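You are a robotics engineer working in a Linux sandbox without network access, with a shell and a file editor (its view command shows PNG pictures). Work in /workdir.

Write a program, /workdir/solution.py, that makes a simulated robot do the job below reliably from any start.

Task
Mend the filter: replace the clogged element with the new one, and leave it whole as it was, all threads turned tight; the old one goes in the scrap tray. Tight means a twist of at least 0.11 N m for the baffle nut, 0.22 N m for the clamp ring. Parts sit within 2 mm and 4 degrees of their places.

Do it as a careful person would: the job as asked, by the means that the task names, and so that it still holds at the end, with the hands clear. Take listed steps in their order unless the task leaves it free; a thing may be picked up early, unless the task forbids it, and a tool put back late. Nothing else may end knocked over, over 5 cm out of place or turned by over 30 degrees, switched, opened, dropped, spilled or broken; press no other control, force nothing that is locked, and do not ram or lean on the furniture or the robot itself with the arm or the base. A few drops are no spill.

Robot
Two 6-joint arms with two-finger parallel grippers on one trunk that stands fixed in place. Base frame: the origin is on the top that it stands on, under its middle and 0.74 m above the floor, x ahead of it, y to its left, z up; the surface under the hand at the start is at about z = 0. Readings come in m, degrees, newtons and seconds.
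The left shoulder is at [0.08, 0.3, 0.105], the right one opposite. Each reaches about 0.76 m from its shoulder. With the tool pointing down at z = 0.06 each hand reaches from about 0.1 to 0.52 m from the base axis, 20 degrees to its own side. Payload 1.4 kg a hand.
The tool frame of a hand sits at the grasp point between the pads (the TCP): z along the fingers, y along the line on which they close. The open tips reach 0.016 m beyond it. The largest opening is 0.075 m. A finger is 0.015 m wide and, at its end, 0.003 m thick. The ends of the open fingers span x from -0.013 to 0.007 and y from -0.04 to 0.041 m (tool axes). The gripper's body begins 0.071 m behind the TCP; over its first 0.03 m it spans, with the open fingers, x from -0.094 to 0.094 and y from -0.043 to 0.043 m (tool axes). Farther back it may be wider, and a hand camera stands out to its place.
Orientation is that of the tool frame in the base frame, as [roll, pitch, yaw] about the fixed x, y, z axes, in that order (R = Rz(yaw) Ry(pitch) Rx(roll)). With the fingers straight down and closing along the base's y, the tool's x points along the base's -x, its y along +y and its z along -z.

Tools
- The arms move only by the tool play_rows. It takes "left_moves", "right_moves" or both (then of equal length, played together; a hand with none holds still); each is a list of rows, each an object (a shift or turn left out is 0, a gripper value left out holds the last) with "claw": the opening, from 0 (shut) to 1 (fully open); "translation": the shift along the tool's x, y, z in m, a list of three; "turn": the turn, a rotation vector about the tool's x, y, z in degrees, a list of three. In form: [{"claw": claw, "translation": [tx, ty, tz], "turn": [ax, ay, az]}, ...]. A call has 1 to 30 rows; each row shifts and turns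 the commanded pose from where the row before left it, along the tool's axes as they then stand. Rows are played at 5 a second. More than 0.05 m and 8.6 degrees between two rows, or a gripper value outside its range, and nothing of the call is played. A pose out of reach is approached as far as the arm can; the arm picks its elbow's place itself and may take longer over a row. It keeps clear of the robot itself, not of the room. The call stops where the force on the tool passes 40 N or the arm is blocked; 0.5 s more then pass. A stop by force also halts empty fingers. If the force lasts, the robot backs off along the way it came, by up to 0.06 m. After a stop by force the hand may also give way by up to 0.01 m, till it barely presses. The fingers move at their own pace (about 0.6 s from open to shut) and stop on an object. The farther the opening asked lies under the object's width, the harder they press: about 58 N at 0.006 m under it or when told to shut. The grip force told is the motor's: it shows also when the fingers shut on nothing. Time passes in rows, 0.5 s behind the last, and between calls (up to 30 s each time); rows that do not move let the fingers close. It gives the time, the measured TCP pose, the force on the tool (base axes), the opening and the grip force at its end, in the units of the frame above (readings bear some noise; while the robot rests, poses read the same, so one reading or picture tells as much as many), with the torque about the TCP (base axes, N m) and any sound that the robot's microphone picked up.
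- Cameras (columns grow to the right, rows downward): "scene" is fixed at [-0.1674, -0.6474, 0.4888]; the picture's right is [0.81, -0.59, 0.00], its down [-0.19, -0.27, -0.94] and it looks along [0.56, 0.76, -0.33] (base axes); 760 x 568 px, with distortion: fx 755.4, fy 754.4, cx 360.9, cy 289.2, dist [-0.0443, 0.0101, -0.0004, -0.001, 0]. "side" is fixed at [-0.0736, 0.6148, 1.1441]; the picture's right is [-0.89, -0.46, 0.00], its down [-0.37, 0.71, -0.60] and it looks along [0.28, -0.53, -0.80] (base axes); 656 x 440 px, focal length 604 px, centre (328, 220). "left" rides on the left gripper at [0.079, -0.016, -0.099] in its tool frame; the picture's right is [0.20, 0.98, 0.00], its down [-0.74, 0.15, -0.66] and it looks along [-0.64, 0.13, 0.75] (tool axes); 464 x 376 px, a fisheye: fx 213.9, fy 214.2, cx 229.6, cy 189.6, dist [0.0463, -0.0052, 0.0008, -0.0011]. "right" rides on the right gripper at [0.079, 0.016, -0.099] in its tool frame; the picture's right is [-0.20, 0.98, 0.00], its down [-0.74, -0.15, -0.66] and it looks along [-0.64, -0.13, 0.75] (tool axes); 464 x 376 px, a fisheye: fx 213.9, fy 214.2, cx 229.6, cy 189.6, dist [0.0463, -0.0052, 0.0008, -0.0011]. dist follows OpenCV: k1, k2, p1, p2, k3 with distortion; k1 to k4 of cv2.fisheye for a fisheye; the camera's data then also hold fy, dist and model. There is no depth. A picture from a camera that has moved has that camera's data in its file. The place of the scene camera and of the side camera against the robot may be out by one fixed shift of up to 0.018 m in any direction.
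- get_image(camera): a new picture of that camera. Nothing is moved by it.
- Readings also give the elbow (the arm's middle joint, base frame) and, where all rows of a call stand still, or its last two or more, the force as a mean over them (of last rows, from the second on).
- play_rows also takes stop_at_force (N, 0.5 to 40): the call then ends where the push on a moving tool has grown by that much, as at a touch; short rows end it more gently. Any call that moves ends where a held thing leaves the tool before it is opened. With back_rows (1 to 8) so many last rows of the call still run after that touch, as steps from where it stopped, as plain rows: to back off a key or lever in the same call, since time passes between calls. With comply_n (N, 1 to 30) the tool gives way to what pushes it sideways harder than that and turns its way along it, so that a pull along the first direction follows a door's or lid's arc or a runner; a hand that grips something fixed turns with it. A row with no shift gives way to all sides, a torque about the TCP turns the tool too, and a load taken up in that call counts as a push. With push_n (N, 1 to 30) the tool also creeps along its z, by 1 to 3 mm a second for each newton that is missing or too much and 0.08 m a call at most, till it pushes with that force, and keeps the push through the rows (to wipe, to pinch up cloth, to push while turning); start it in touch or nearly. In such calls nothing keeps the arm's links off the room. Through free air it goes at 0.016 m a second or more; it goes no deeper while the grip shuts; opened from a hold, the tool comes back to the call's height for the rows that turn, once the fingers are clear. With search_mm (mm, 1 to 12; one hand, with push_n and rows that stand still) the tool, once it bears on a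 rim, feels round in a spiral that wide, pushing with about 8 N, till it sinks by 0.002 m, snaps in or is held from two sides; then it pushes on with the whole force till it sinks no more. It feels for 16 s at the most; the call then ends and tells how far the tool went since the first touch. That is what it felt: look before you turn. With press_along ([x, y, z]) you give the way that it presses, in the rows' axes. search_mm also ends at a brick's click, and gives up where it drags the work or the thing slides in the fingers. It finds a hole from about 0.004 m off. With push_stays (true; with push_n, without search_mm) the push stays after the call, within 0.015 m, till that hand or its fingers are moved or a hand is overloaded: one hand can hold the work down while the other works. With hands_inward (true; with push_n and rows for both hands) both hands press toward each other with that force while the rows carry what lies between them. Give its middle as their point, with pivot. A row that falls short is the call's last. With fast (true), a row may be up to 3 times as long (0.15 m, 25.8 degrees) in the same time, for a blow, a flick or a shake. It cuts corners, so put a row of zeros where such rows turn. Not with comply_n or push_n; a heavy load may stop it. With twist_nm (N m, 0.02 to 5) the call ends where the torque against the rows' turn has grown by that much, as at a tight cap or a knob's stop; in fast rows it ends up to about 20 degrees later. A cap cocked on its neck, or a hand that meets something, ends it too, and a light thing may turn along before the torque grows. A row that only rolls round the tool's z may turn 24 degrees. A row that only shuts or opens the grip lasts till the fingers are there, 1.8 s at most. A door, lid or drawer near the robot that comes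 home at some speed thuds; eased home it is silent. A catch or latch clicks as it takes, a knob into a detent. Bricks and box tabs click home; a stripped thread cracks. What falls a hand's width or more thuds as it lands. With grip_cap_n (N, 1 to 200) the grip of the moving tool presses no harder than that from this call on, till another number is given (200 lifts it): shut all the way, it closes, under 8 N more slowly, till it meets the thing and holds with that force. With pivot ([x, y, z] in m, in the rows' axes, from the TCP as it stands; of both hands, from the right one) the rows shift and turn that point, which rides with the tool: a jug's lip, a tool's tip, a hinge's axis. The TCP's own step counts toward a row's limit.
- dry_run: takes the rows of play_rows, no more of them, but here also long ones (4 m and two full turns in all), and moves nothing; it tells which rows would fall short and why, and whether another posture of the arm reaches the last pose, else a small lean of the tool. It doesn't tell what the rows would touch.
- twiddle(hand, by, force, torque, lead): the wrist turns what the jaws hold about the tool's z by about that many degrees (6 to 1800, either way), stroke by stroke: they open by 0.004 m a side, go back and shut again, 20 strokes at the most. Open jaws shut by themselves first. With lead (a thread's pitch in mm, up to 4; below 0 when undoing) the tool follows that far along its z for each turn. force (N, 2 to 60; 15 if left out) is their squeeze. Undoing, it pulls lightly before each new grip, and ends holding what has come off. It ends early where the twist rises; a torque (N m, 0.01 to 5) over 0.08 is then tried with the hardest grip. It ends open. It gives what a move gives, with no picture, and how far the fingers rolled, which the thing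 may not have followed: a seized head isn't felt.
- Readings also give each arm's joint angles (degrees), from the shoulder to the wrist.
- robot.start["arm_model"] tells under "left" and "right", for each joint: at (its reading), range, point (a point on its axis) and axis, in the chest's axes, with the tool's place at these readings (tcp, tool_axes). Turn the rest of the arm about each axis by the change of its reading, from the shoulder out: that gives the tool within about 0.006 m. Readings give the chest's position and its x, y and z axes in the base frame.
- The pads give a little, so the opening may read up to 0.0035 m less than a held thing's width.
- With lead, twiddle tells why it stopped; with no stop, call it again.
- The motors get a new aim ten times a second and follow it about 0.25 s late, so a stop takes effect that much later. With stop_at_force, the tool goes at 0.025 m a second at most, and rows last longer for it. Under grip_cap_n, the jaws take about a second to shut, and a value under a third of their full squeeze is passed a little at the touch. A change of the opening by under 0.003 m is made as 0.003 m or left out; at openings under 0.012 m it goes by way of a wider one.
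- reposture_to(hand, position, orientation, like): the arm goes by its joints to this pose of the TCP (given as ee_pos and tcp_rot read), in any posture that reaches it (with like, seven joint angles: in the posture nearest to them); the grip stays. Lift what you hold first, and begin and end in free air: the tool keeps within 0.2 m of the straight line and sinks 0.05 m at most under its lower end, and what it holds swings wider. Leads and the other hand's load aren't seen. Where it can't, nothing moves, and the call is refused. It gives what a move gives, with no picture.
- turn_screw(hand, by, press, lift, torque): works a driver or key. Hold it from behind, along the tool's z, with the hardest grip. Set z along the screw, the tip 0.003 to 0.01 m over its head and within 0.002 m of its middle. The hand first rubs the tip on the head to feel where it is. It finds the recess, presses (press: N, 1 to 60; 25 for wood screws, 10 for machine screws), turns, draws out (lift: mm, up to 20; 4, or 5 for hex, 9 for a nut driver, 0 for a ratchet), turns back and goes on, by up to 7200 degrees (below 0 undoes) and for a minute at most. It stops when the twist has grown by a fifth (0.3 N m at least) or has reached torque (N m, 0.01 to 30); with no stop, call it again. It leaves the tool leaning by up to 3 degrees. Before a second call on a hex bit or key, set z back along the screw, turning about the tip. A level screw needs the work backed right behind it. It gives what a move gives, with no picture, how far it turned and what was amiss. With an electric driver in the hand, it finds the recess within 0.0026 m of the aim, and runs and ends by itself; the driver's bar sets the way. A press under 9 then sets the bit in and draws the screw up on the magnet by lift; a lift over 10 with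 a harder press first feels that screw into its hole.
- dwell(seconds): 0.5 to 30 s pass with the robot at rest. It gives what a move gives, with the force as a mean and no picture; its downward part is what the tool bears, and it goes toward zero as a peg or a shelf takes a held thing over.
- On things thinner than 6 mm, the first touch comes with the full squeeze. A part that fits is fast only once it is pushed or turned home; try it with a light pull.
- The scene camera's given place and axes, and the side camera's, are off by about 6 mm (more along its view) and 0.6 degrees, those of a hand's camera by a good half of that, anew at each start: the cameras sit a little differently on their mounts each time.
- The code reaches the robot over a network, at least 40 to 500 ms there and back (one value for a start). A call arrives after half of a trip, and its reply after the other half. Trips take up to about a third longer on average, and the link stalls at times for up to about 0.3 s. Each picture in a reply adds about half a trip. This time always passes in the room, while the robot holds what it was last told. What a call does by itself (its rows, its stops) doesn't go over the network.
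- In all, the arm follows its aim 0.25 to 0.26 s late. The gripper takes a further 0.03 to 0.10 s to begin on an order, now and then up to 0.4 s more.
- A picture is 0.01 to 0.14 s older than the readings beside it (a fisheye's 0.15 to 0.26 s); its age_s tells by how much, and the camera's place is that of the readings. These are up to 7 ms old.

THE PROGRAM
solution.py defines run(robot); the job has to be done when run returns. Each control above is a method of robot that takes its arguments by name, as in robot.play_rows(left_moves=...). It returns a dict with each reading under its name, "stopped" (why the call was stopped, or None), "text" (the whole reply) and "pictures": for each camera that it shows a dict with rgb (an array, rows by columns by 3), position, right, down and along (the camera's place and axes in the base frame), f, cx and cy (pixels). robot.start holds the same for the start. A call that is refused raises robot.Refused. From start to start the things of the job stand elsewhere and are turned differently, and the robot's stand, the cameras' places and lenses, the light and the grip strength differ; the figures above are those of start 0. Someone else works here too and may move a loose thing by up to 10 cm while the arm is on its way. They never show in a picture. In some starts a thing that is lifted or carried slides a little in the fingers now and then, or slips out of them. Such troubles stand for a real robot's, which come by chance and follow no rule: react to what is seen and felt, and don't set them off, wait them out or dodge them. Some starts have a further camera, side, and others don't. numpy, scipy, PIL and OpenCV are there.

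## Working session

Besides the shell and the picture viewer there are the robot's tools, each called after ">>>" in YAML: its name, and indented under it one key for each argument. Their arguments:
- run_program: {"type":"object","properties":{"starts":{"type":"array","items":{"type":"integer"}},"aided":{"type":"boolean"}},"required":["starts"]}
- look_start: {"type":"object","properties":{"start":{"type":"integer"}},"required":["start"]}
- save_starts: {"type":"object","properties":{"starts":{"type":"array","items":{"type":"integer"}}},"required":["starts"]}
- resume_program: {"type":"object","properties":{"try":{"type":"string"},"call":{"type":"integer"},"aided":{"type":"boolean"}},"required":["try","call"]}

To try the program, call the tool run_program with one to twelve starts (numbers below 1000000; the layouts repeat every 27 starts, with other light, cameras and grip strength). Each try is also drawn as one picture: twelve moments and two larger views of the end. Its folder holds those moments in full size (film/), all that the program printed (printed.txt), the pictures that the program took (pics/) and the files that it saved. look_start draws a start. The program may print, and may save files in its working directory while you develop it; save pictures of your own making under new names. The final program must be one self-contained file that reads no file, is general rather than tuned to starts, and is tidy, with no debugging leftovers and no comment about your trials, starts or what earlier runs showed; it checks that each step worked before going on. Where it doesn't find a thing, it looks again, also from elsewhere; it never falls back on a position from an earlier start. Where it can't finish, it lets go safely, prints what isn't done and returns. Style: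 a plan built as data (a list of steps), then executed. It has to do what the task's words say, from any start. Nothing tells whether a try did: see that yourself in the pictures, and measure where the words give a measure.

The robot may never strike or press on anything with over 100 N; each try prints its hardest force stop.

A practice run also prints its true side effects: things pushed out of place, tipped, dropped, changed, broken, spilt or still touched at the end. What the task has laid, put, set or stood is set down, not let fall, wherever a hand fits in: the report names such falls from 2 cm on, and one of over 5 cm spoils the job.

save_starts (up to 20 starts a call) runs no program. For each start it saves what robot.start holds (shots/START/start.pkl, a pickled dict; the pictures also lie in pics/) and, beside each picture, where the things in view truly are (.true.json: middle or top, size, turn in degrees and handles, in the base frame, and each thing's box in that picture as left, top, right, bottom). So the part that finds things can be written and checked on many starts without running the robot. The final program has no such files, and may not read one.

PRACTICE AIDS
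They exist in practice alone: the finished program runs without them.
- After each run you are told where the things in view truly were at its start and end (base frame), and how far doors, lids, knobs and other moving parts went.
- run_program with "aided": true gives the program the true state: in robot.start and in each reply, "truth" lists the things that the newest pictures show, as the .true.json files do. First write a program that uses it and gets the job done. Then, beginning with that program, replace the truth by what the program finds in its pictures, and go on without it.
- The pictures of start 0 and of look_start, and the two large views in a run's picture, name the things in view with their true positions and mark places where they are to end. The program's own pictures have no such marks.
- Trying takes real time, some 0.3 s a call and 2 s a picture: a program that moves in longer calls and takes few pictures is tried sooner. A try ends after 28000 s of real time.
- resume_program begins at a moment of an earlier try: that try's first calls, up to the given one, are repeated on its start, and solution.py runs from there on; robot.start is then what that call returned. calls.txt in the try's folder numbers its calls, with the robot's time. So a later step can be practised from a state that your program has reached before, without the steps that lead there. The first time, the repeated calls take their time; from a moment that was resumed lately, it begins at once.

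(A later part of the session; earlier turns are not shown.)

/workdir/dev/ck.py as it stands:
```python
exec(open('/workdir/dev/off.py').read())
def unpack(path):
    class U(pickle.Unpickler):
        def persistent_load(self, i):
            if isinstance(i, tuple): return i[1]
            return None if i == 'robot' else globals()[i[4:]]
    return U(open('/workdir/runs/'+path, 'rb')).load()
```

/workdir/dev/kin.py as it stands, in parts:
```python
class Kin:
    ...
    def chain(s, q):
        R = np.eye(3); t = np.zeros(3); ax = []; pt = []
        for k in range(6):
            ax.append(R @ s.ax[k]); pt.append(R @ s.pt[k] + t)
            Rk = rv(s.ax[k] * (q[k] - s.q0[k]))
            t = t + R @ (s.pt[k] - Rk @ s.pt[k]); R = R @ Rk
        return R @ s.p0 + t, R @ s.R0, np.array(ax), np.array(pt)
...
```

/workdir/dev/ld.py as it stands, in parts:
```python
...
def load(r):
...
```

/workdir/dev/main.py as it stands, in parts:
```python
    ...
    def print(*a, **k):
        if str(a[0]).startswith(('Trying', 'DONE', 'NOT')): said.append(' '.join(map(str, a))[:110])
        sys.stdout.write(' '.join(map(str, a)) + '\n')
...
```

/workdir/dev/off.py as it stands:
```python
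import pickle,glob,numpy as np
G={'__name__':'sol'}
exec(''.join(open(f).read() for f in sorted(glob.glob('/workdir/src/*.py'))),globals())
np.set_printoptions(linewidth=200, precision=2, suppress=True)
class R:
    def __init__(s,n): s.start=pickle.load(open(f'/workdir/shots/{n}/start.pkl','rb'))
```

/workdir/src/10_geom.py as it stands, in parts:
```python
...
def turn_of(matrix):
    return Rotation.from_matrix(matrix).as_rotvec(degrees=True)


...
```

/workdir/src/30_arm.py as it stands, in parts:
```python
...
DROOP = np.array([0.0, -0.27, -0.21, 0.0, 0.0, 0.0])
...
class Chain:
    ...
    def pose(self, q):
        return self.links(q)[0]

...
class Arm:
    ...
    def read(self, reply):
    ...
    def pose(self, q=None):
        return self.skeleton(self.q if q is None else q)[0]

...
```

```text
                                                                                                                                                                                                                                                                                                                                                                                                                                                                                                                                                                                                                                                                                                                                                                                                                                                                                                                                                                                                                                                                                                                                                                                                                                                                                                                                                                                                                                                                                                                                                                                                                                           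                                                                                                                                                                                                                                                                                                                                                                                                                                                                                                                                                                                                                                                                                                                                                                                                                                                                                                                                             >> DONE 534

start 43: the program ran to its end; ended at 1133 s after 533 calls; force stops 0; side effects: none; picture: runs/027_start43/film.png
truly, at the start (base frame, m): new element middle [0.172, 0.129, 0.018], turned 85.0 degrees; filter bowl middle [0.26, 0.05, 0.098], turned -90.0 degrees; baffle nut middle [0.26, 0.05, 0.098], turned -90.0 degrees; clamp ring middle [0.26, 0.05, 0.057], turned -90.0 degrees; clogged element middle [0.26, 0.05, 0.072], turned -90.0 degrees; scrap top [0.256, 0.331, 0.004], turned -101.0 degrees; scrap tray middle [0.256, 0.331, 0.015], turned -101.0 degrees; filter leaflet middle [0.589, 0.05, 0.234], turned -90.0 degrees
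truly, at the end (base frame, m): new element middle [0.26, 0.051, 0.072], turned 70.0 degrees; filter bowl middle [0.26, 0.05, 0.098], turned -89.0 degrees; baffle nut middle [0.26, 0.05, 0.098], turned -26.0 degrees; clamp ring middle [0.26, 0.05, 0.057], turned -48.0 degrees; clogged element middle [0.248, 0.325, 0.022], turned 0.0 degrees; scrap top [0.256, 0.331, 0.004], turned -101.0 degrees; scrap tray middle [0.256, 0.331, 0.015], turned -101.0 degrees; filter leaflet middle [0.589, 0.05, 0.234], turned -90.0 degrees
                                                                                                                                                                                                                                                                                                                                                                                                                                                                                                                                                                                                                                                                                                                                                                                                                                                                                                                                                                                                                                                                                                                                                                                                                                                                                                                                                                                                                                                                                                                                                                                                                                                                                                                                                                                                                                                                                                                                            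                                                                                                                                                                                                                                                                                                                                                                                                                                                                                                                                                                      >> Trying to take the hands clear: the left arm fell short of its aim. / DONE 533

start 45: the program ran to its end; ended at 1176 s after 533 calls; force stops 0; side effects: none; picture: runs/027_start45/film.png
truly, at the start (base frame, m): new element middle [0.254, -0.261, 0.018], turned -58.0 degrees; filter bowl middle [0.26, -0.1, 0.098], turned -90.0 degrees; baffle nut middle [0.26, -0.1, 0.098], turned -90.0 degrees; clamp ring middle [0.26, -0.1, 0.057], turned -90.0 degrees; clogged element middle [0.26, -0.1, 0.072], turned -90.0 degrees; scrap top [0.329, 0.112, 0.004], turned -108.0 degrees; scrap tray middle [0.329, 0.112, 0.015], turned -108.0 degrees; filter leaflet middle [0.589, -0.1, 0.234], turned -90.0 degrees
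truly, at the end (base frame, m): new element middle [0.259, -0.1, 0.072], turned -3.0 degrees; filter bowl middle [0.26, -0.1, 0.098], turned -85.0 degrees; baffle nut middle [0.26, -0.1, 0.098], turned -74.0 degrees; clamp ring middle [0.26, -0.1, 0.057], turned -72.0 degrees; clogged element middle [0.329, 0.115, 0.022], turned -59.0 degrees; scrap top [0.329, 0.112, 0.004], turned -108.0 degrees; scrap tray middle [0.329, 0.112, 0.015], turned -108.0 degrees; filter leaflet middle [0.589, -0.1, 0.234], turned -90.0 degrees
                                                                                                                                                                                                                                                                                                                                                                                                                                                                                                                                                                                                                                                                                                                                                                                                                                                                                                                                                                                                                                                                                                                                                                                                                                                                                                                                                                                                                                                                                                                                                                                                                                                                                                                                                                                                                                                                                                                                          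                                                                                                                                                                                                                                                                                                                                                                                                                                                                                                                                                                                                                                              >> DONE 533

start 46: the program ran to its end; ended at 1819 s after 985 calls; force stops 0; side effects: none; picture: runs/027_start46/film.png
truly, at the start (base frame, m): new element middle [0.188, -0.082, 0.018], turned -81.0 degrees; filter bowl middle [0.26, 0.0, 0.098], turned -90.0 degrees; baffle nut middle [0.26, 0.0, 0.098], turned -90.0 degrees; clamp ring middle [0.26, 0.0, 0.057], turned -90.0 degrees; clogged element middle [0.26, 0.0, 0.072], turned -90.0 degrees; scrap top [0.324, 0.229, 0.004], turned -98.0 degrees; scrap tray middle [0.324, 0.229, 0.015], turned -98.0 degrees; filter leaflet middle [0.589, 0.0, 0.234], turned -90.0 degrees
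truly, at the end (base frame, m): new element middle [0.26, 0.0, 0.072], turned -83.0 degrees; filter bowl middle [0.261, 0.0, 0.098], turned -88.0 degrees; baffle nut middle [0.26, 0.0, 0.098], turned -97.0 degrees; clamp ring middle [0.26, 0.0, 0.057], turned -112.0 degrees; clogged element middle [0.323, 0.231, 0.022], turned -48.0 degrees; scrap top [0.324, 0.229, 0.004], turned -98.0 degrees; scrap tray middle [0.324, 0.229, 0.015], turned -98.0 degrees
                                                                                                                                                                                                                                                                                                                                                                                                                                                                                                                                                                                                                                                                                                                                                                                                                                                                                                                                                                                                                                                                                                                                                                                                                                                                                                                                                                                                                                                                                                                                                                                                                                                                                                                                                                                                                                                                                                                                                                                                                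                                                                                                                                                                                                                                                                                                                                                                                                                                                                                                 >> Trying to take the hands clear: the right arm fell short of its aim. / DONE 985

start 47: the program ran to its end; ended at 1182 s after 565 calls; force stops 0; side effects: none; picture: runs/027_start47/film.png
truly, at the start (base frame, m): new element middle [0.301, -0.194, 0.018], turned 7.0 degrees; filter bowl middle [0.21, -0.05, 0.098], turned -90.0 degrees; baffle nut middle [0.21, -0.05, 0.098], turned -90.0 degrees; clamp ring middle [0.21, -0.05, 0.057], turned -90.0 degrees; clogged element middle [0.21, -0.05, 0.072], turned -90.0 degrees; scrap top [0.212, 0.191, 0.004], turned -108.0 degrees; filter leaflet middle [0.541, -0.05, 0.234], turned -89.0 degrees; scrap tray middle [0.212, 0.191, 0.015], turned -108.0 degrees
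truly, at the end (base frame, m): new element middle [0.21, -0.05, 0.072], turned 40.0 degrees; filter bowl middle [0.21, -0.051, 0.098], turned -90.0 degrees; baffle nut middle [0.21, -0.05, 0.098], turned -69.0 degrees; clamp ring middle [0.21, -0.05, 0.057], turned -74.0 degrees; clogged element middle [0.213, 0.19, 0.022], turned -23.0 degrees; scrap top [0.212, 0.191, 0.004], turned -108.0 degrees; scrap tray middle [0.212, 0.191, 0.015], turned -108.0 degrees; filter leaflet middle [0.541, -0.05, 0.234], turned -89.0 degrees
                                                                                                                                                                                                                                                                                                                                                                                                                                                                                                                                                                                                                                                                                                                                                                                                                                                                                                                                                                                                                                                                                                                                                                                                                                                                                                                                                                                                                                                                                                                                                                                                                                                                                                                                                                                                                                                                                                                                      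                                                                                                                                                                                                                                                                                                                                                                                                                                                                                                                                                                                                                                                  >> DONE 565

start 48: the program ran to its end; ended at 1730 s after 855 calls; force stops 0; side effects: none; picture: runs/027_start48/film.png
truly, at the start (base frame, m): new element middle [0.207, -0.168, 0.018], turned 94.0 degrees; filter bowl middle [0.26, 0.0, 0.098], turned -90.0 degrees; baffle nut middle [0.26, 0.0, 0.098], turned -90.0 degrees; clamp ring middle [0.26, 0.0, 0.057], turned -90.0 degrees; clogged element middle [0.26, 0.0, 0.072], turned -90.0 degrees; scrap top [0.255, 0.262, 0.004], turned -74.0 degrees; scrap tray middle [0.255, 0.262, 0.015], turned -74.0 degrees; filter leaflet middle [0.589, 0.0, 0.234], turned -90.0 degrees
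truly, at the end (base frame, m): new element middle [0.26, 0.0, 0.072], turned 129.0 degrees; filter bowl middle [0.26, 0.0, 0.098], turned -89.0 degrees; baffle nut middle [0.26, 0.0, 0.098], turned -62.0 degrees; clamp ring middle [0.26, 0.0, 0.057], turned -81.0 degrees; clogged element middle [0.252, 0.26, 0.022], turned -12.0 degrees; scrap top [0.255, 0.262, 0.004], turned -74.0 degrees; scrap tray middle [0.255, 0.262, 0.015], turned -74.0 degrees
                                                                                                                                                                                                                                                                                                                                                                                                                                                                                                                                                                                                                                                                                                                                                                                                                                                                                                                                                                                                                                                                                                                                                                                                                                                                                                                                                                                                                                                                                                                                                                                                                                                                                                                                                                                                                                                                                                                                                                                                                   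                                                                                                                                                                                                                                                                                                                                                                                                                                                                                                                                                                     >> DONE 855
```

```bash
cd /workdir && for s in 24 46 48 17; do echo "== $s"; grep -a "^STEP\|^Trying" runs/027_start$s/printed.txt | cut -c1-42 | awk '{printf "%s %s; ", $2,$3}'; echo; grep -a "pull\|tighten .*->" runs/027_start$s/printed.txt | cut -c1-150; done; for s in 43 46; do tail -5 runs/027_start$s/log.txt | cut -c1-200; done; grep -a -B3 -A6 "^Trying" runs/027_start23/printed.txt | cut -c1-160
```

```text
== 24
0 [0]; 1 [4]; 2 [60]; 3 [164]; 4 [190]; 5 [370]; 6 [381]; 7 [404]; 8 [436]; 9 [466]; to tighten; 10 [679]; 11 [681]; 12 [711]; 13 [713]; 14 [736]; 15 [832]; 16 [834]; 
  [145] pull False rise 1.0 f [-3.5, -1.3, -10.5
  [151] pull False rise 0.7 f [-3.2, -1.8, -7.9
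  [157] pull False rise 0.7 f [-4.4, -0.8, -8.5
  [163] pull True rise 10.3 f [0.2, 0.1, -0.8
  [357] pull False rise 0.6 f [-1.3, -2.6, -6.1
  [363] pull False rise 0.7 f [0.2, -3.7, -6.6
  [369] pull True rise 12.2 f [-0.7, -2.4, -1.9
  [465] pull False rise 0.9 f [-0.7, -1.7, -9.5
  [735] pull False rise 0.8 f [0.2, 2.3, -9.0
== 46
0 [0]; 1 [4]; 2 [60]; 3 [158]; 4 [178]; 5 [450]; 6 [461]; 7 [485]; 8 [516]; 9 [553]; 10 [829]; 11 [831]; 12 [862]; 13 [864]; 14 [885]; 15 [978]; 16 [980]; to take; 
  [145] pull False rise 0.8 f [-4.5, -1.1, -9.6
  [151] pull False rise 0.8 f [-3.9, -1.5, -11.3
  [157] pull True rise 10.0 f [0.3, 0.1, -1.1
  [431] pull False rise 1.0 f [-1.1, -3.4, -8.3
  [437] pull False rise 0.7 f [-1.5, -3.2, -8.1
  [443] pull False rise 1.0 f [-1.0, -3.5, -8.2
  [449] pull True rise 12.9 f [-1.0, -2.3, -1.1
  [552] pull False rise 1.2 f [-2.0, -4.2, -8.3
  [884] pull False rise 0.7 f [1.5, 3.0, -8.9
== 48
0 [0]; 1 [4]; 2 [60]; 3 [158]; 4 [184]; 5 [380]; 6 [391]; 7 [417]; 8 [448]; 9 [482]; 10 [695]; 11 [697]; 12 [726]; 13 [728]; 14 [751]; 15 [851]; 16 [853]; 
  [145] pull False rise 1.3 f [-4.0, -2.5, -8.9
  [151] pull False rise 0.9 f [-3.9, -1.4, -9.7
  [157] pull True rise 12.7 f [-0.9, -1.4, -1.2
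  [367] pull False rise 0.8 f [-0.1, -3.5, -6.1
  [373] pull False rise 1.0 f [-0.5, -2.8, -7.1
  [379] pull True rise 13.6 f [-1.5, -1.7, -0.5
  [481] pull False rise 1.1 f [-0.9, -3.3, -11.2
  [750] pull False rise 1.3 f [-1.0, 1.7, -11.5
== 17
0 [0]; 1 [4]; 2 [60]; 3 [136]; 4 [159]; 5 [235]; 6 [245]; 7 [272]; 8 [304]; 9 [330]; 10 [409]; 11 [411]; 12 [441]; 13 [443]; 14 [464]; 15 [538]; 16 [540]; 
  [129] pull False rise 1.4 f [-6.5, -3.9, -11.3
  [135] pull True rise 15.5 f [0.5, -0.5, -1.3
  [234] pull True rise 12.0 f [-0.1, -1.3, -1.1
  [329] pull False rise 0.8 f [-2.5, -0.4, -11.8
  [463] pull False rise 0.8 f [-0.5, 3.9, -11.4
525 t=1120.1 l tighten<perform n=1 p=[0.2616, 0.0485, 0.0674] o=0.0749 g=0.1 f=[0.3, 0.2, 0.5] tq=[0.01, -0.02, 0.01]  
526 t=1121.7 l line<tighten n=5 p=[0.2584, 0.0513, 0.073] o=0.0749 g=0.1 f=[0.2, 0.1, -0.8] tq=[-0.03, -0.02, 0.04]  
530 t=1129.0 l go<_dropping_go n=26 p=[0.2365, 0.3349, 0.1978] o=0.0749 g=0.1 f=[1.3, -0.2, 0.8] tq=[-0.03, 0.01, -0.02]  
531 t=1130.5 r recover<_noting_recover n=4 p=[0.2553, -0.3388, 0.1961] o=0.075 g=0.1 f=[-0.3, -0.3, -0.9] tq=[0.01, 0.01, 0.02]  
533 t=1132.6 l recover<_noting_recover n=4 p=[0.2359, 0.3354, 0.1978] o=0.0749 g=0.0 f=[0.3, 0.6, 0.2] tq=[0.01, -0.01, -0.02]  
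977 t=1806.1 r tighten<perform n=1 p=[0.2657, -0.0092, 0.0661] o=0.0747 g=0.0 f=[1.9, 1.2, -0.3] tq=[0.02, -0.04, 0.01]  
978 t=1807.7 r line<tighten n=5 p=[0.2652, -0.0094, 0.0757] o=0.0747 g=0.1 f=[-0.1, 0.4, -1.4] tq=[0.04, -0.03, 0.02]  
982 t=1815.3 r go<_dropping_go n=26 p=[0.2591, -0.3289, 0.1994] o=0.0747 g=0.1 f=[1.3, 0.4, 1.4] tq=[0.02, 0.01, -0.01]  
984 t=1817.6 r recover<_noting_recover n=4 p=[0.2538, -0.3284, 0.1997] o=0.0747 g=0.1 f=[-0.4, -0.2, -0.3] tq=[-0.01, 0.0, -0.01]  
985 t=1819.1 l recover<_noting_recover n=4 p=[0.258, 0.3392, 0.2025] o=0.0475 g=0.0 f=[-0.1, -0.3, -0.2] tq=[-0.01, 0.0, -0.03]  
STEP 11 [419] t=933.2 cpu=17 put the bowl back
  [422] approach bowl [101.4 -29.8  47.3] . -> (right [101.4 -29.8  49.3] tilt 166@80) lean 14 q [ 83.  -9. 112.  59.  90.   2.]
  [424] trace -> [101.2 -29.7  47.3] bowl err [-0.43  0.11  0.33] share 0.97
Trying to put the bowl back: the right arm was held up (out of reach).
  [430] approach bowl [101.2 -29.7  47.3] . -> (right [101.2 -29.7  49.3] tilt 166@80) lean 14 q [ 83. -10. 113.  59.  90.   2.]
  [432] trace -> [101.5 -29.7  47.5] bowl err [-0.2   0.06  0.5 ] share 0.97
  [435] trace -> [100.8 -30.3  48.1] bowl err [-0.88 -0.53  1.13] share 0.98
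  [443] carry right goal[211.  16.  98.] -> 0 
  [445] refit right -> . hold [ 2.4 -0.2 -0.2] lean 14.3 share 1.00 true [1.6 0.5 0.2] tilt 0
  [452] feel right 0.146 0 -> True at [  1.2  -1.8 138.8]
```

```bash
cd /workdir && grep -a -A22 "^STEP 6" runs/027_start15/printed.txt | cut -c1-190; grep -a -B3 -A6 "^Trying" runs/027_start24/printed.txt | cut -c1-160
```

```text
STEP 6 [249] t=512.0 cpu=9 put the clogged element in the scrap tray
  [255] approach clogged element [255.9  11.5  72. ] . -> (left [255.9  11.5  82. ] tilt 165@-55) lean 15 q [56. 15. 88. 61. 89.  2.]
  [263] !! stopped in row 9 (left hand): the held thing left the tool; the commanded pose is now the measured one {} o 0.0036
Trying to put the clogged element in the scrap tray: the clogged element slipped out of the fingers.
  [282] examine -> False [256.66  10.36] clogged element None true [255.86  11.49  72.  ] share 0.88
  [299] examine -> False [203.08 -50.63] clogged element None true [255.86  11.49  72.  ] share 0.06
  [319] examine -> False [ 309.8  -689.84] clogged element None true [255.86  11.49  72.  ] share 0.06 nofix
  [342] examine -> False [278.28 707.48] clogged element None true [255.86  11.49  72.  ] share 0.06 nofix
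Trying to put the clogged element in the scrap tray: the clogged element is nowhere to be seen.
  [444] examine -> False [ 93.3  139.49] clogged element None true [255.86  11.49  72.  ] share 0.06
  [463] examine -> False [203.49 -48.78] clogged element None true [255.86  11.49  72.  ] share 0.07
  [483] examine -> False [ 307.98 -692.13] clogged element None true [255.86  11.49  72.  ] share 0.07 nofix
  [505] examine -> False [269.46 703.53] clogged element None true [255.86  11.49  72.  ] share 0.07 nofix
  [565] examine -> False [  66.97 -197.01] clogged element None true [255.86  11.49  72.  ] share 0.24
  [601] examine -> False [171.1  722.87] clogged element None true [255.86  11.49  72.  ] share 0.24 nofix
  [621] examine -> True [212.01  90.13] clogged element [ 357.7 -147.8   17.1] tilt 64@98 err [ 101.81 -159.31  -54.92] share 0.58
Trying to put the clogged element in the scrap tray: no hand can get at the clogged element.
Trying to put the clogged element in the scrap tray: no hand can get at the clogged element.
Trying to put the clogged element in the scrap tray: no hand can get at the clogged element.
Trying to put the clogged element in the scrap tray: no hand can get at the clogged element.
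NOT DONE put the clogged element in the scrap tray
                                                                                                                                                                                              
  [462] feel right 0.1035 90 -> True at [ -0.7  -0.6 103.3]
  [465] pull False rise 0.9 f [-0.7, -1.7, -9.5
STEP 9 [466] t=948.8 cpu=15 tighten the baffle nut
Trying to tighten the baffle nut: the right arm fell short of its aim.
STEP 10 [679] t=1445.9 cpu=17 see that the baffle nut is down
  [681] measure right baffle nut 0.0975 -> 0.09784 err [ 0.    0.   -0.16] share 0.85
STEP 11 [681] t=1447.2 cpu=17 put the bowl back
  [687] approach bowl [109.8 -45.5  47.4] . -> (left [109.8 -45.5  49.4] tilt 166@-78) lean 14 q [78.  9. 94. 63. 90. -0.]
  [689] trace -> [109.5 -45.3  47.7] bowl err [-1.99  0.13  0.66] share 0.99
  [692] trace -> [108.6 -45.   47.8] bowl err [-2.91  0.48  0.84] share 0.98
```

```bash
cd /workdir && ls runs/027_start{23,24,43,46}/ck_trouble*; python3 - <<'EOF'
exec(open('/workdir/dev/ck.py').read())
for f in sorted(glob.glob('runs/027_start[24]*/ck_trouble*')):
    n,(job,k)=unpack(f[5:]); a=job.active
    print(f,k,a.side,'cmd-motors',a.command-a.motors,'q',a.q,'band',a.band,'droop',a.droop)
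    print('   ',[l for l in a.reply['text'].split('\n') if not l.startswith(('left_','right_','chest','time'))])
EOF
n=$(ls runs/027_start24/ck_trouble* | sed 's/.*trouble//;s/.pkl//'); awk -v n=$n '$1>=n-12 && $1<=n+2' runs/027_start24/log.txt | cut -c1-170; awk '$1>=421 && $1<=428' runs/027_start23/log.txt | cut -c1-170
```

```text
runs/027_start23/ck_trouble425.pkl
runs/027_start24/ck_trouble658.pkl
runs/027_start43/ck_trouble530.pkl
runs/027_start46/ck_trouble982.pkl
runs/027_start23/ck_trouble425.pkl 11 right cmd-motors [-0.68  0.06  3.83 -2.9  -0.7  -0.37] q [ 83.63  -6.15 125.42  43.16  90.19   2.04] band [0.36 1.38 1.49 0.83 0.48 0.57] droop [-0.72 -0.84  1.   -0.26  0.2  -0.8 ]
    ["right hand out of reach, approached as far as the arm can: row 13 (row 13: the arm would meet the robot's body; short by 0.006 m and 0.0 degrees)", "right joints allow a turn about the tool's z of: [120.0, 0.0]"]
runs/027_start24/ck_trouble658.pkl 9 right cmd-motors [ 1.03 -1.65  3.13 -3.71  0.61  7.39] q [ 62.23  22.67  74.84  85.74  90.2  -91.72] band [0.46 0.98 1.53 0.81 0.46 0.75] droop [ 0.35 -1.18  0.58 -0.67 -0.05  1.71]
    ["right joints allow a turn about the tool's z of: [20.0, -20.0]"]
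runs/027_start43/ck_trouble530.pkl 16 left cmd-motors [-0.44  2.58 -0.71 -3.01 -0.1  -4.87] q [-10.78 -19.24 102.73  83.77  91.07   3.44] band [0.38 0.83 0.67 0.57 0.67 0.64] droop [-0.83 -0.59  0.83  0.24  0.31 -0.78]
    ["left joints allow a turn about the tool's z of: [130.0, -130.0]"]
runs/027_start46/ck_trouble982.pkl 16 right cmd-motors [-4.21 -2.49  3.04 -1.9  -1.8  -3.64] q [ -6.65 -16.51 100.57  81.18  92.45   2.79] band [0.43 1.11 0.96 0.65 0.57 0.54] droop [-0.43 -2.66  2.2  -1.22  0.07 -0.31]
    ["right joints allow a turn about the tool's z of: [120.0, -130.0]"]
646 t=1394.4 r grip<tighten n=1 p=[0.2662, -0.0009, 0.1096] o=0.0306 g=25.0 f=[1.1, 2.7, 0.7] tq=[-0.09, 0.1, -0.05]  
647 t=1395.9 r orbit<stroke n=3 p=[0.2658, -0.0009, 0.1097] o=0.0306 g=25.7 f=[0.2, -3.1, -4.7] tq=[0.03, 0.17, 0.04]  
648 t=1397.3 r orbit<stroke n=3 p=[0.2678, -0.0022, 0.1097] o=0.0306 g=25.0 f=[-0.9, -0.2, -3.7] tq=[-0.34, 0.03, 0.02]  
649 t=1398.7 r orbit<stroke n=3 p=[0.2681, -0.0024, 0.1099] o=0.0306 g=25.4 f=[-0.9, -2.1, -3.8] tq=[-0.18, 0.07, 0.03]  
650 t=1400.1 r orbit<stroke n=3 p=[0.2682, -0.0026, 0.11] o=0.0306 g=25.0 f=[-1.2, -3.0, -4.3] tq=[-0.15, -0.01, 0.05]  
651 t=1401.5 r orbit<stroke n=3 p=[0.2682, -0.0026, 0.1103] o=0.0306 g=25.2 f=[-0.6, -1.6, -3.7] tq=[-0.19, 0.15, 0.1]  
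652 t=1402.9 r orbit<stroke n=3 p=[0.2683, -0.0025, 0.1105] o=0.0306 g=24.5 f=[-2.0, -4.6, -4.3] tq=[0.11, -0.05, 0.26]  
653 t=1404.5 r swing_back<tighten n=1 p=[0.2674, -0.0023, 0.1103] o=0.0515 g=0.0 f=[0.4, -1.0, 0.1] tq=[-0.02, -0.03, 0.01]  
654 t=1407.6 r orbit<swing_back n=11 p=[0.2667, -0.0013, 0.1086] o=0.0515 g=0.1 f=[1.7, 1.6, 1.4] tq=[-0.01, -0.04, -0.01]  
655 t=1409.4 r grip<tighten n=1 p=[0.2666, -0.001, 0.1089] o=0.0312 g=24.6 f=[1.1, -0.1, -0.3] tq=[0.01, -0.02, 0.0]  
656 t=1411.0 r orbit<stroke n=3 p=[0.2667, -0.0013, 0.1092] o=0.0312 g=24.6 f=[-0.7, -4.6, -3.4] tq=[0.32, -0.03, 0.39]  
657 t=1412.6 r tighten<perform n=1 p=[0.2671, -0.0016, 0.109] o=0.0513 g=0.0 f=[0.0, 0.4, -0.3] tq=[0.0, 0.03, -0.03]  
658 t=1414.4 r line<tighten n=5 p=[0.2668, -0.0016, 0.1357] o=0.0513 g=0.0 f=[-0.9, -2.7, -0.7] tq=[0.04, -0.03, 0.0]  
660 t=1417.2 r recover<_noting_recover n=5 p=[0.2612, -0.0029, 0.1495] o=0.0513 g=0.0 f=[1.6, 1.4, 1.0] tq=[-0.01, 0.07, 0.04]  
422 t=939.9 r go<_dropping_go n=15 p=[0.0903, -0.036, 0.1295] o=0.0635 g=0.0 f=[0.0, 1.7, 0.2] tq=[-0.02, 0.01, 0.05]  
425 t=944.9 r line<pick n=16 p=[0.0872, -0.0359, 0.0576] o=0.0635 g=0.0 f=[0.3, 0.6, 0.0] tq=[-0.01, -0.02, 0.04]  
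427 t=948.9 r recover<_noting_recover n=12 p=[0.0906, -0.0384, 0.1505] o=0.0635 g=0.0 f=[-0.5, -1.5, -0.8] tq=[-0.01, -0.04, -0.01]  
428 t=950.4 l recover<_noting_recover n=4 p=[0.2591, 0.3388, 0.2045] o=0.0475 g=0.1 f=[0.6, -0.5, 1.0] tq=[0.0, -0.02, 0.0]  
```

```bash
cd /workdir && python3 - <<'EOF'
exec(open('/workdir/dev/ck.py').read())
np.set_printoptions(precision=1)
for s in (17,23,26,39,46):
    print('start',s)
    for k in (2,3,4,5,9,10,14,15):
        n,(job,_)=unpack(f'027_start{s}/ck_{k}.pkl'); a=job.main
        c=a.chain.pose(a.motors+a.droop); m=a.chain.pose(a.motors+DROOP)
        print('  ',k,n,'droop',a.droop,'band',a.band,'as pose',(c.p-m.p)*1e3,turn_of(c.R@m.R.T))
EOF
```

```text
start 17
   2 60 droop [-0.2  0.2 -0.1 -0.1 -0.  -0.2] band [0.4 0.8 0.9 0.7 0.7 0.7] as pose [ 0.8 -1.1 -1.9] [ 0.   0.4 -0. ]
   3 136 droop [-0.  -0.5  0.3 -0.1  0.2  0.1] band [0.5 1.3 1.1 0.7 0.9 0.9] as pose [-0.4 -1.3 -0.4] [-0.2 -0.1 -0.1]
   4 159 droop [ 0.1 -0.7  0.1  0.1  0.1  0. ] band [0.4 1.  1.  0.7 0.9 0.9] as pose [-1.9 -1.   0.2] [-0.1 -0.   0. ]
   5 235 droop [-0.1 -0.5 -0.2  0.3  0.2  0.1] band [0.5 0.9 0.8 0.6 0.8 0.9] as pose [ 0.9 -2.   1.8] [-0.1 -0.2 -0.3]
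   9 330 droop [-0.5 -0.2 -0.1  0.3  0.1 -0.1] band [0.3 1.  0.9 0.8 0.6 0.8] as pose [ 1.8 -3.1 -1. ] [-0.4  0.2 -0.4]
   10 409 droop [-0.6 -0.3 -0.7  0.6  0.   0. ] band [0.3 1.  0.7 0.7 0.6 0.8] as pose [ 2.7 -2.8  2.1] [-0.2  0.1 -0.6]
   14 464 droop [-0.5  0.1 -0.8  0.8  0.   0.1] band [0.3 1.2 0.9 0.8 0.8 0.8] as pose [ 3.1 -1.8  0.5] [-0.3  0.4 -0.7]
   15 538 droop [-0.5  0.2 -0.9  0.8  0.   0.1] band [0.3 1.3 1.1 0.9 0.8 0.8] as pose [ 2.8 -1.6 -0.4] [-0.5  0.5 -0.6]
start 23
   2 68 droop [-0.1  0.1 -0.3  0.   0.  -0.1] band [0.3 0.9 0.8 0.7 0.7 0.6] as pose [ 0.9 -0.4 -0.5] [0.  0.2 0. ]
   3 140 droop [-0.  -0.1 -0.1 -0.   0.  -0. ] band [0.3 1.1 0.9 0.7 0.7 0.6] as pose [ 0.1 -0.4 -1.4] [-0.2  0.1 -0. ]
   4 164 droop [-0.1 -0.2 -0.1 -0.1 -0.  -0.2] band [0.2 1.  1.  0.8 0.7 0.6] as pose [ 0.7 -0.4 -0.9] [-0.1 -0.   0. ]
   5 240 droop [-0.5 -0.6  0.4 -0.   0.2 -0.4] band [0.5 1.2 1.1 0.6 0.6 0.5] as pose [ 2.5 -3.3 -0.9] [-0.3 -0.1 -0.1]
   9 340 droop [-0.6 -0.3 -0.   0.3  0.2 -0.9] band [0.4 1.1 1.1 0.7 0.5 0.6] as pose [ 2.5 -4.  -1. ] [-0.5  0.   0.3]
   10 417 droop [-0.7 -0.8  1.  -0.3  0.2 -0.8] band [0.4 1.4 1.5 0.9 0.5 0.6] as pose [ 4.  -5.1 -1.7] [-0.4 -0.2  0.1]
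   14 481 droop [-0.3 -0.2 -0.   0.1  0.  -0.4] band [0.3 1.2 1.1 0.7 0.5 0.5] as pose [ 0.4 -1.8 -1.6] [-0.2  0.   0.1]
   15 551 droop [-0.1 -0.3  0.2  0.   0.1 -0.2] band [0.4 1.2 0.9 0.6 0.5 0.5] as pose [-0.4 -2.  -1.7] [-0.3  0.1  0. ]
start 26
   2 64 droop [-0.   0.  -0.2  0.  -0.1 -0. ] band [0.5 0.7 0.8 0.7 0.6 0.7] as pose [ 0.4 -0.  -1.2] [-0.   0.3 -0. ]
   3 130 droop [ 0.3  0.2 -0.1  0.  -0.1  0.2] band [0.6 0.8 0.8 0.7 0.6 0.5] as pose [-2.1 -0.5 -2.9] [ 0.3  0.7 -0.1]
   4 154 droop [ 0.5  0.1 -0.7  0.3 -0.1  0.3] band [0.6 0.7 0.8 0.7 0.6 0.5] as pose [-2.6 -1.4  0.5] [ 0.2  0.2 -0.3]
   5 237 droop [ 0.4 -0.5 -0.2  0.4 -0.2  0.2] band [0.4 1.1 1.  0.5 0.5 0.7] as pose [-3.4 -0.4  0.9] [ 0.   0.3 -0.2]
   9 323 droop [ 0.2 -0.3 -0.1  0.2 -0.1 -0.1] band [0.5 1.1 0.8 0.6 0.5 0.7] as pose [-1.7  0.5 -0.4] [ 0.3  0.3 -0.2]
   10 405 droop [ 0.1 -0.2 -0.8  1.  -0.  -0. ] band [0.5 1.1 0.6 0.5 0.5 0.7] as pose [-1.7  0.8  2.2] [ 0.4  0.3 -0.2]
   14 459 droop [-0.  -0.2 -1.3  1.6 -0.  -0. ] band [0.5 1.  0.9 0.6 0.5 0.6] as pose [-0.9  1.1  4.8] [ 0.4  0.5 -0. ]
   15 537 droop [ 0.2 -0.3 -1.2  1.8  0.   0.1] band [0.6 1.  0.9 0.5 0.6 0.7] as pose [-2.3  0.6  4. ] [ 0.5  0.6 -0. ]
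start 39
   2 68 droop [ 0.1  0.  -0.3  0.   0.   0.1] band [0.4 0.8 0.9 0.6 0.9 0.8] as pose [ 0.6  0.2 -0.7] [ 0.   0.2 -0. ]
   3 135 droop [ 0.4  0.  -0.3  0.   0.1  0.5] band [0.6 0.8 0.9 0.6 0.9 1. ] as pose [-1.   1.6 -1.2] [-0.3  0.1 -0.1]
   4 159 droop [ 0.2  0.3 -0.7  0.   0.1  0.4] band [0.3 0.8 0.9 0.7 0.9 0.8] as pose [-0.1  2.4  0.2] [-0.1 -0.  -0.2]
   5 238 droop [ 0.6 -0.3 -0.3  0.3 -0.1  0.7] band [0.2 1.2 1.1 0.5 0.8 0.9] as pose [-3.1  1.2  0.6] [-0.1  0.2 -0.1]
   9 331 droop [ 1.  -0.5 -0.1  0.4  0.2  1.2] band [0.4 0.8 0.9 0.5 0.9 0.8] as pose [-4.6  2.5  0.2] [-0.3  0.1 -0.2]
   10 409 droop [ 1.4 -0.4  0.5 -0.3  0.1  1.5] band [0.6 0.8 1.  0.7 0.7 0.6] as pose [-6.8  3.3 -2. ] [-0.2  0.1 -0.1]
   14 461 droop [ 1.4 -0.4  1.1 -1.1 -0.1  1.5] band [0.4 0.6 1.  0.7 0.7 0.8] as pose [-6.2  4.4 -4.8] [0.  0.6 0. ]
   15 530 droop [ 1.  -0.6  1.9 -1.5 -0.3  1.2] band [0.2 0.6 0.8 0.6 0.6 0.9] as pose [-7.3  2.3 -6.9] [-0.   0.7 -0.2]
start 46
   2 60 droop [ 0.1  0.  -0.3  0.   0.1  0.1] band [0.3 0.8 1.  0.7 0.6 0.6] as pose [ 0.6 -0.  -0.7] [-0.   0.3 -0. ]
   3 158 droop [-0.2 -0.  -0.2 -0.2  0.  -0.1] band [0.3 0.9 1.  0.8 0.6 0.5] as pose [ 1.2 -0.5 -1.8] [-0.  0. -0.]
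   4 178 droop [-0.2 -0.1 -0.3 -0.1 -0.  -0.2] band [0.3 1.  0.9 0.8 0.6 0.6] as pose [ 1.4 -0.7 -0.3] [ 0. -0. -0.]
   5 450 droop [ 0.1 -0.8  0.2 -0.2  0.1  0.1] band [0.3 0.6 0.6 0.8 0.5 0.7] as pose [-0.8 -0.7  1.7] [ 0.2 -0.2  0. ]
   9 553 droop [-0.1 -0.8  0.3 -0.2  0.1 -0. ] band [0.5 0.8 0.8 0.8 0.5 0.5] as pose [ 0.1 -1.4  1.3] [ 0.2 -0.2 -0. ]
   10 829 droop [-0.1 -2.8  2.5 -1.1  0.2 -0. ] band [0.3 1.6 1.3 0.9 0.5 0.5] as pose [-2.3 -6.6  3.9] [ 0.8 -0.6 -0.1]
   14 885 droop [-0.6 -2.7  2.4 -1.2  0.2 -0.4] band [0.4 1.1 1.  0.7 0.5 0.6] as pose [-2.5 -7.4  1. ] [ 0.5 -1.  -0.2]
   15 978 droop [-0.4 -2.7  2.2 -1.2  0.1 -0.3] band [0.4 1.1 1.  0.7 0.6 0.5] as pose [-2.1 -5.4  3.7] [ 0.8 -1.  -0.1]
```

```bash
cd /workdir; python3 - <<'EOF'
import cv2
a=cv2.imread('start0/pics/000_side.png'); b=cv2.imread('runs/027_start23/film.png'); print(a.shape,b.shape)
import glob; print(sorted(glob.glob('runs/027_start23/film/*')))
f=sorted(glob.glob('runs/027_start23/film/*'))
c=cv2.imread(f[6]); print(c.shape)
import numpy as np
c=cv2.resize(c,(int(c.shape[1]*440/c.shape[0]),440))
cv2.imwrite('v/m.png',np.hstack([a,c]))
EOF
python3 - <<'EOF'
exec(open('/workdir/dev/off.py').read())
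D=pickle.load(open('/workdir/runs/021_start0/dry.pkl','rb')); print(type(D),len(D)); print(D[0] if isinstance(D,list) else list(D)[:3])
EOF
```

```text
(440, 656, 3) (1000, 1280, 3)
['runs/027_start23/film/00_0s.png', 'runs/027_start23/film/01_36s.png', 'runs/027_start23/film/02_84s.png', 'runs/027_start23/film/03_126s.png', 'runs/027_start23/film/04_181s.png', 'runs/027_start23/film/05_260s.png', 'runs/027_start23/film/06_418s.png', 'runs/027_start23/film/07_592s.png', 'runs/027_start23/film/08_739s.png', 'runs/027_start23/film/09_873s.png', 'runs/027_start23/film/10_1077s.png', 'runs/027_start23/film/11_1199s.png']
(400, 640, 3)
<class 'list'> 142
(array([119.39, -55.04, 139.44,  60.26,  96.3 ,  16.96]), 'every row is in reach')
```

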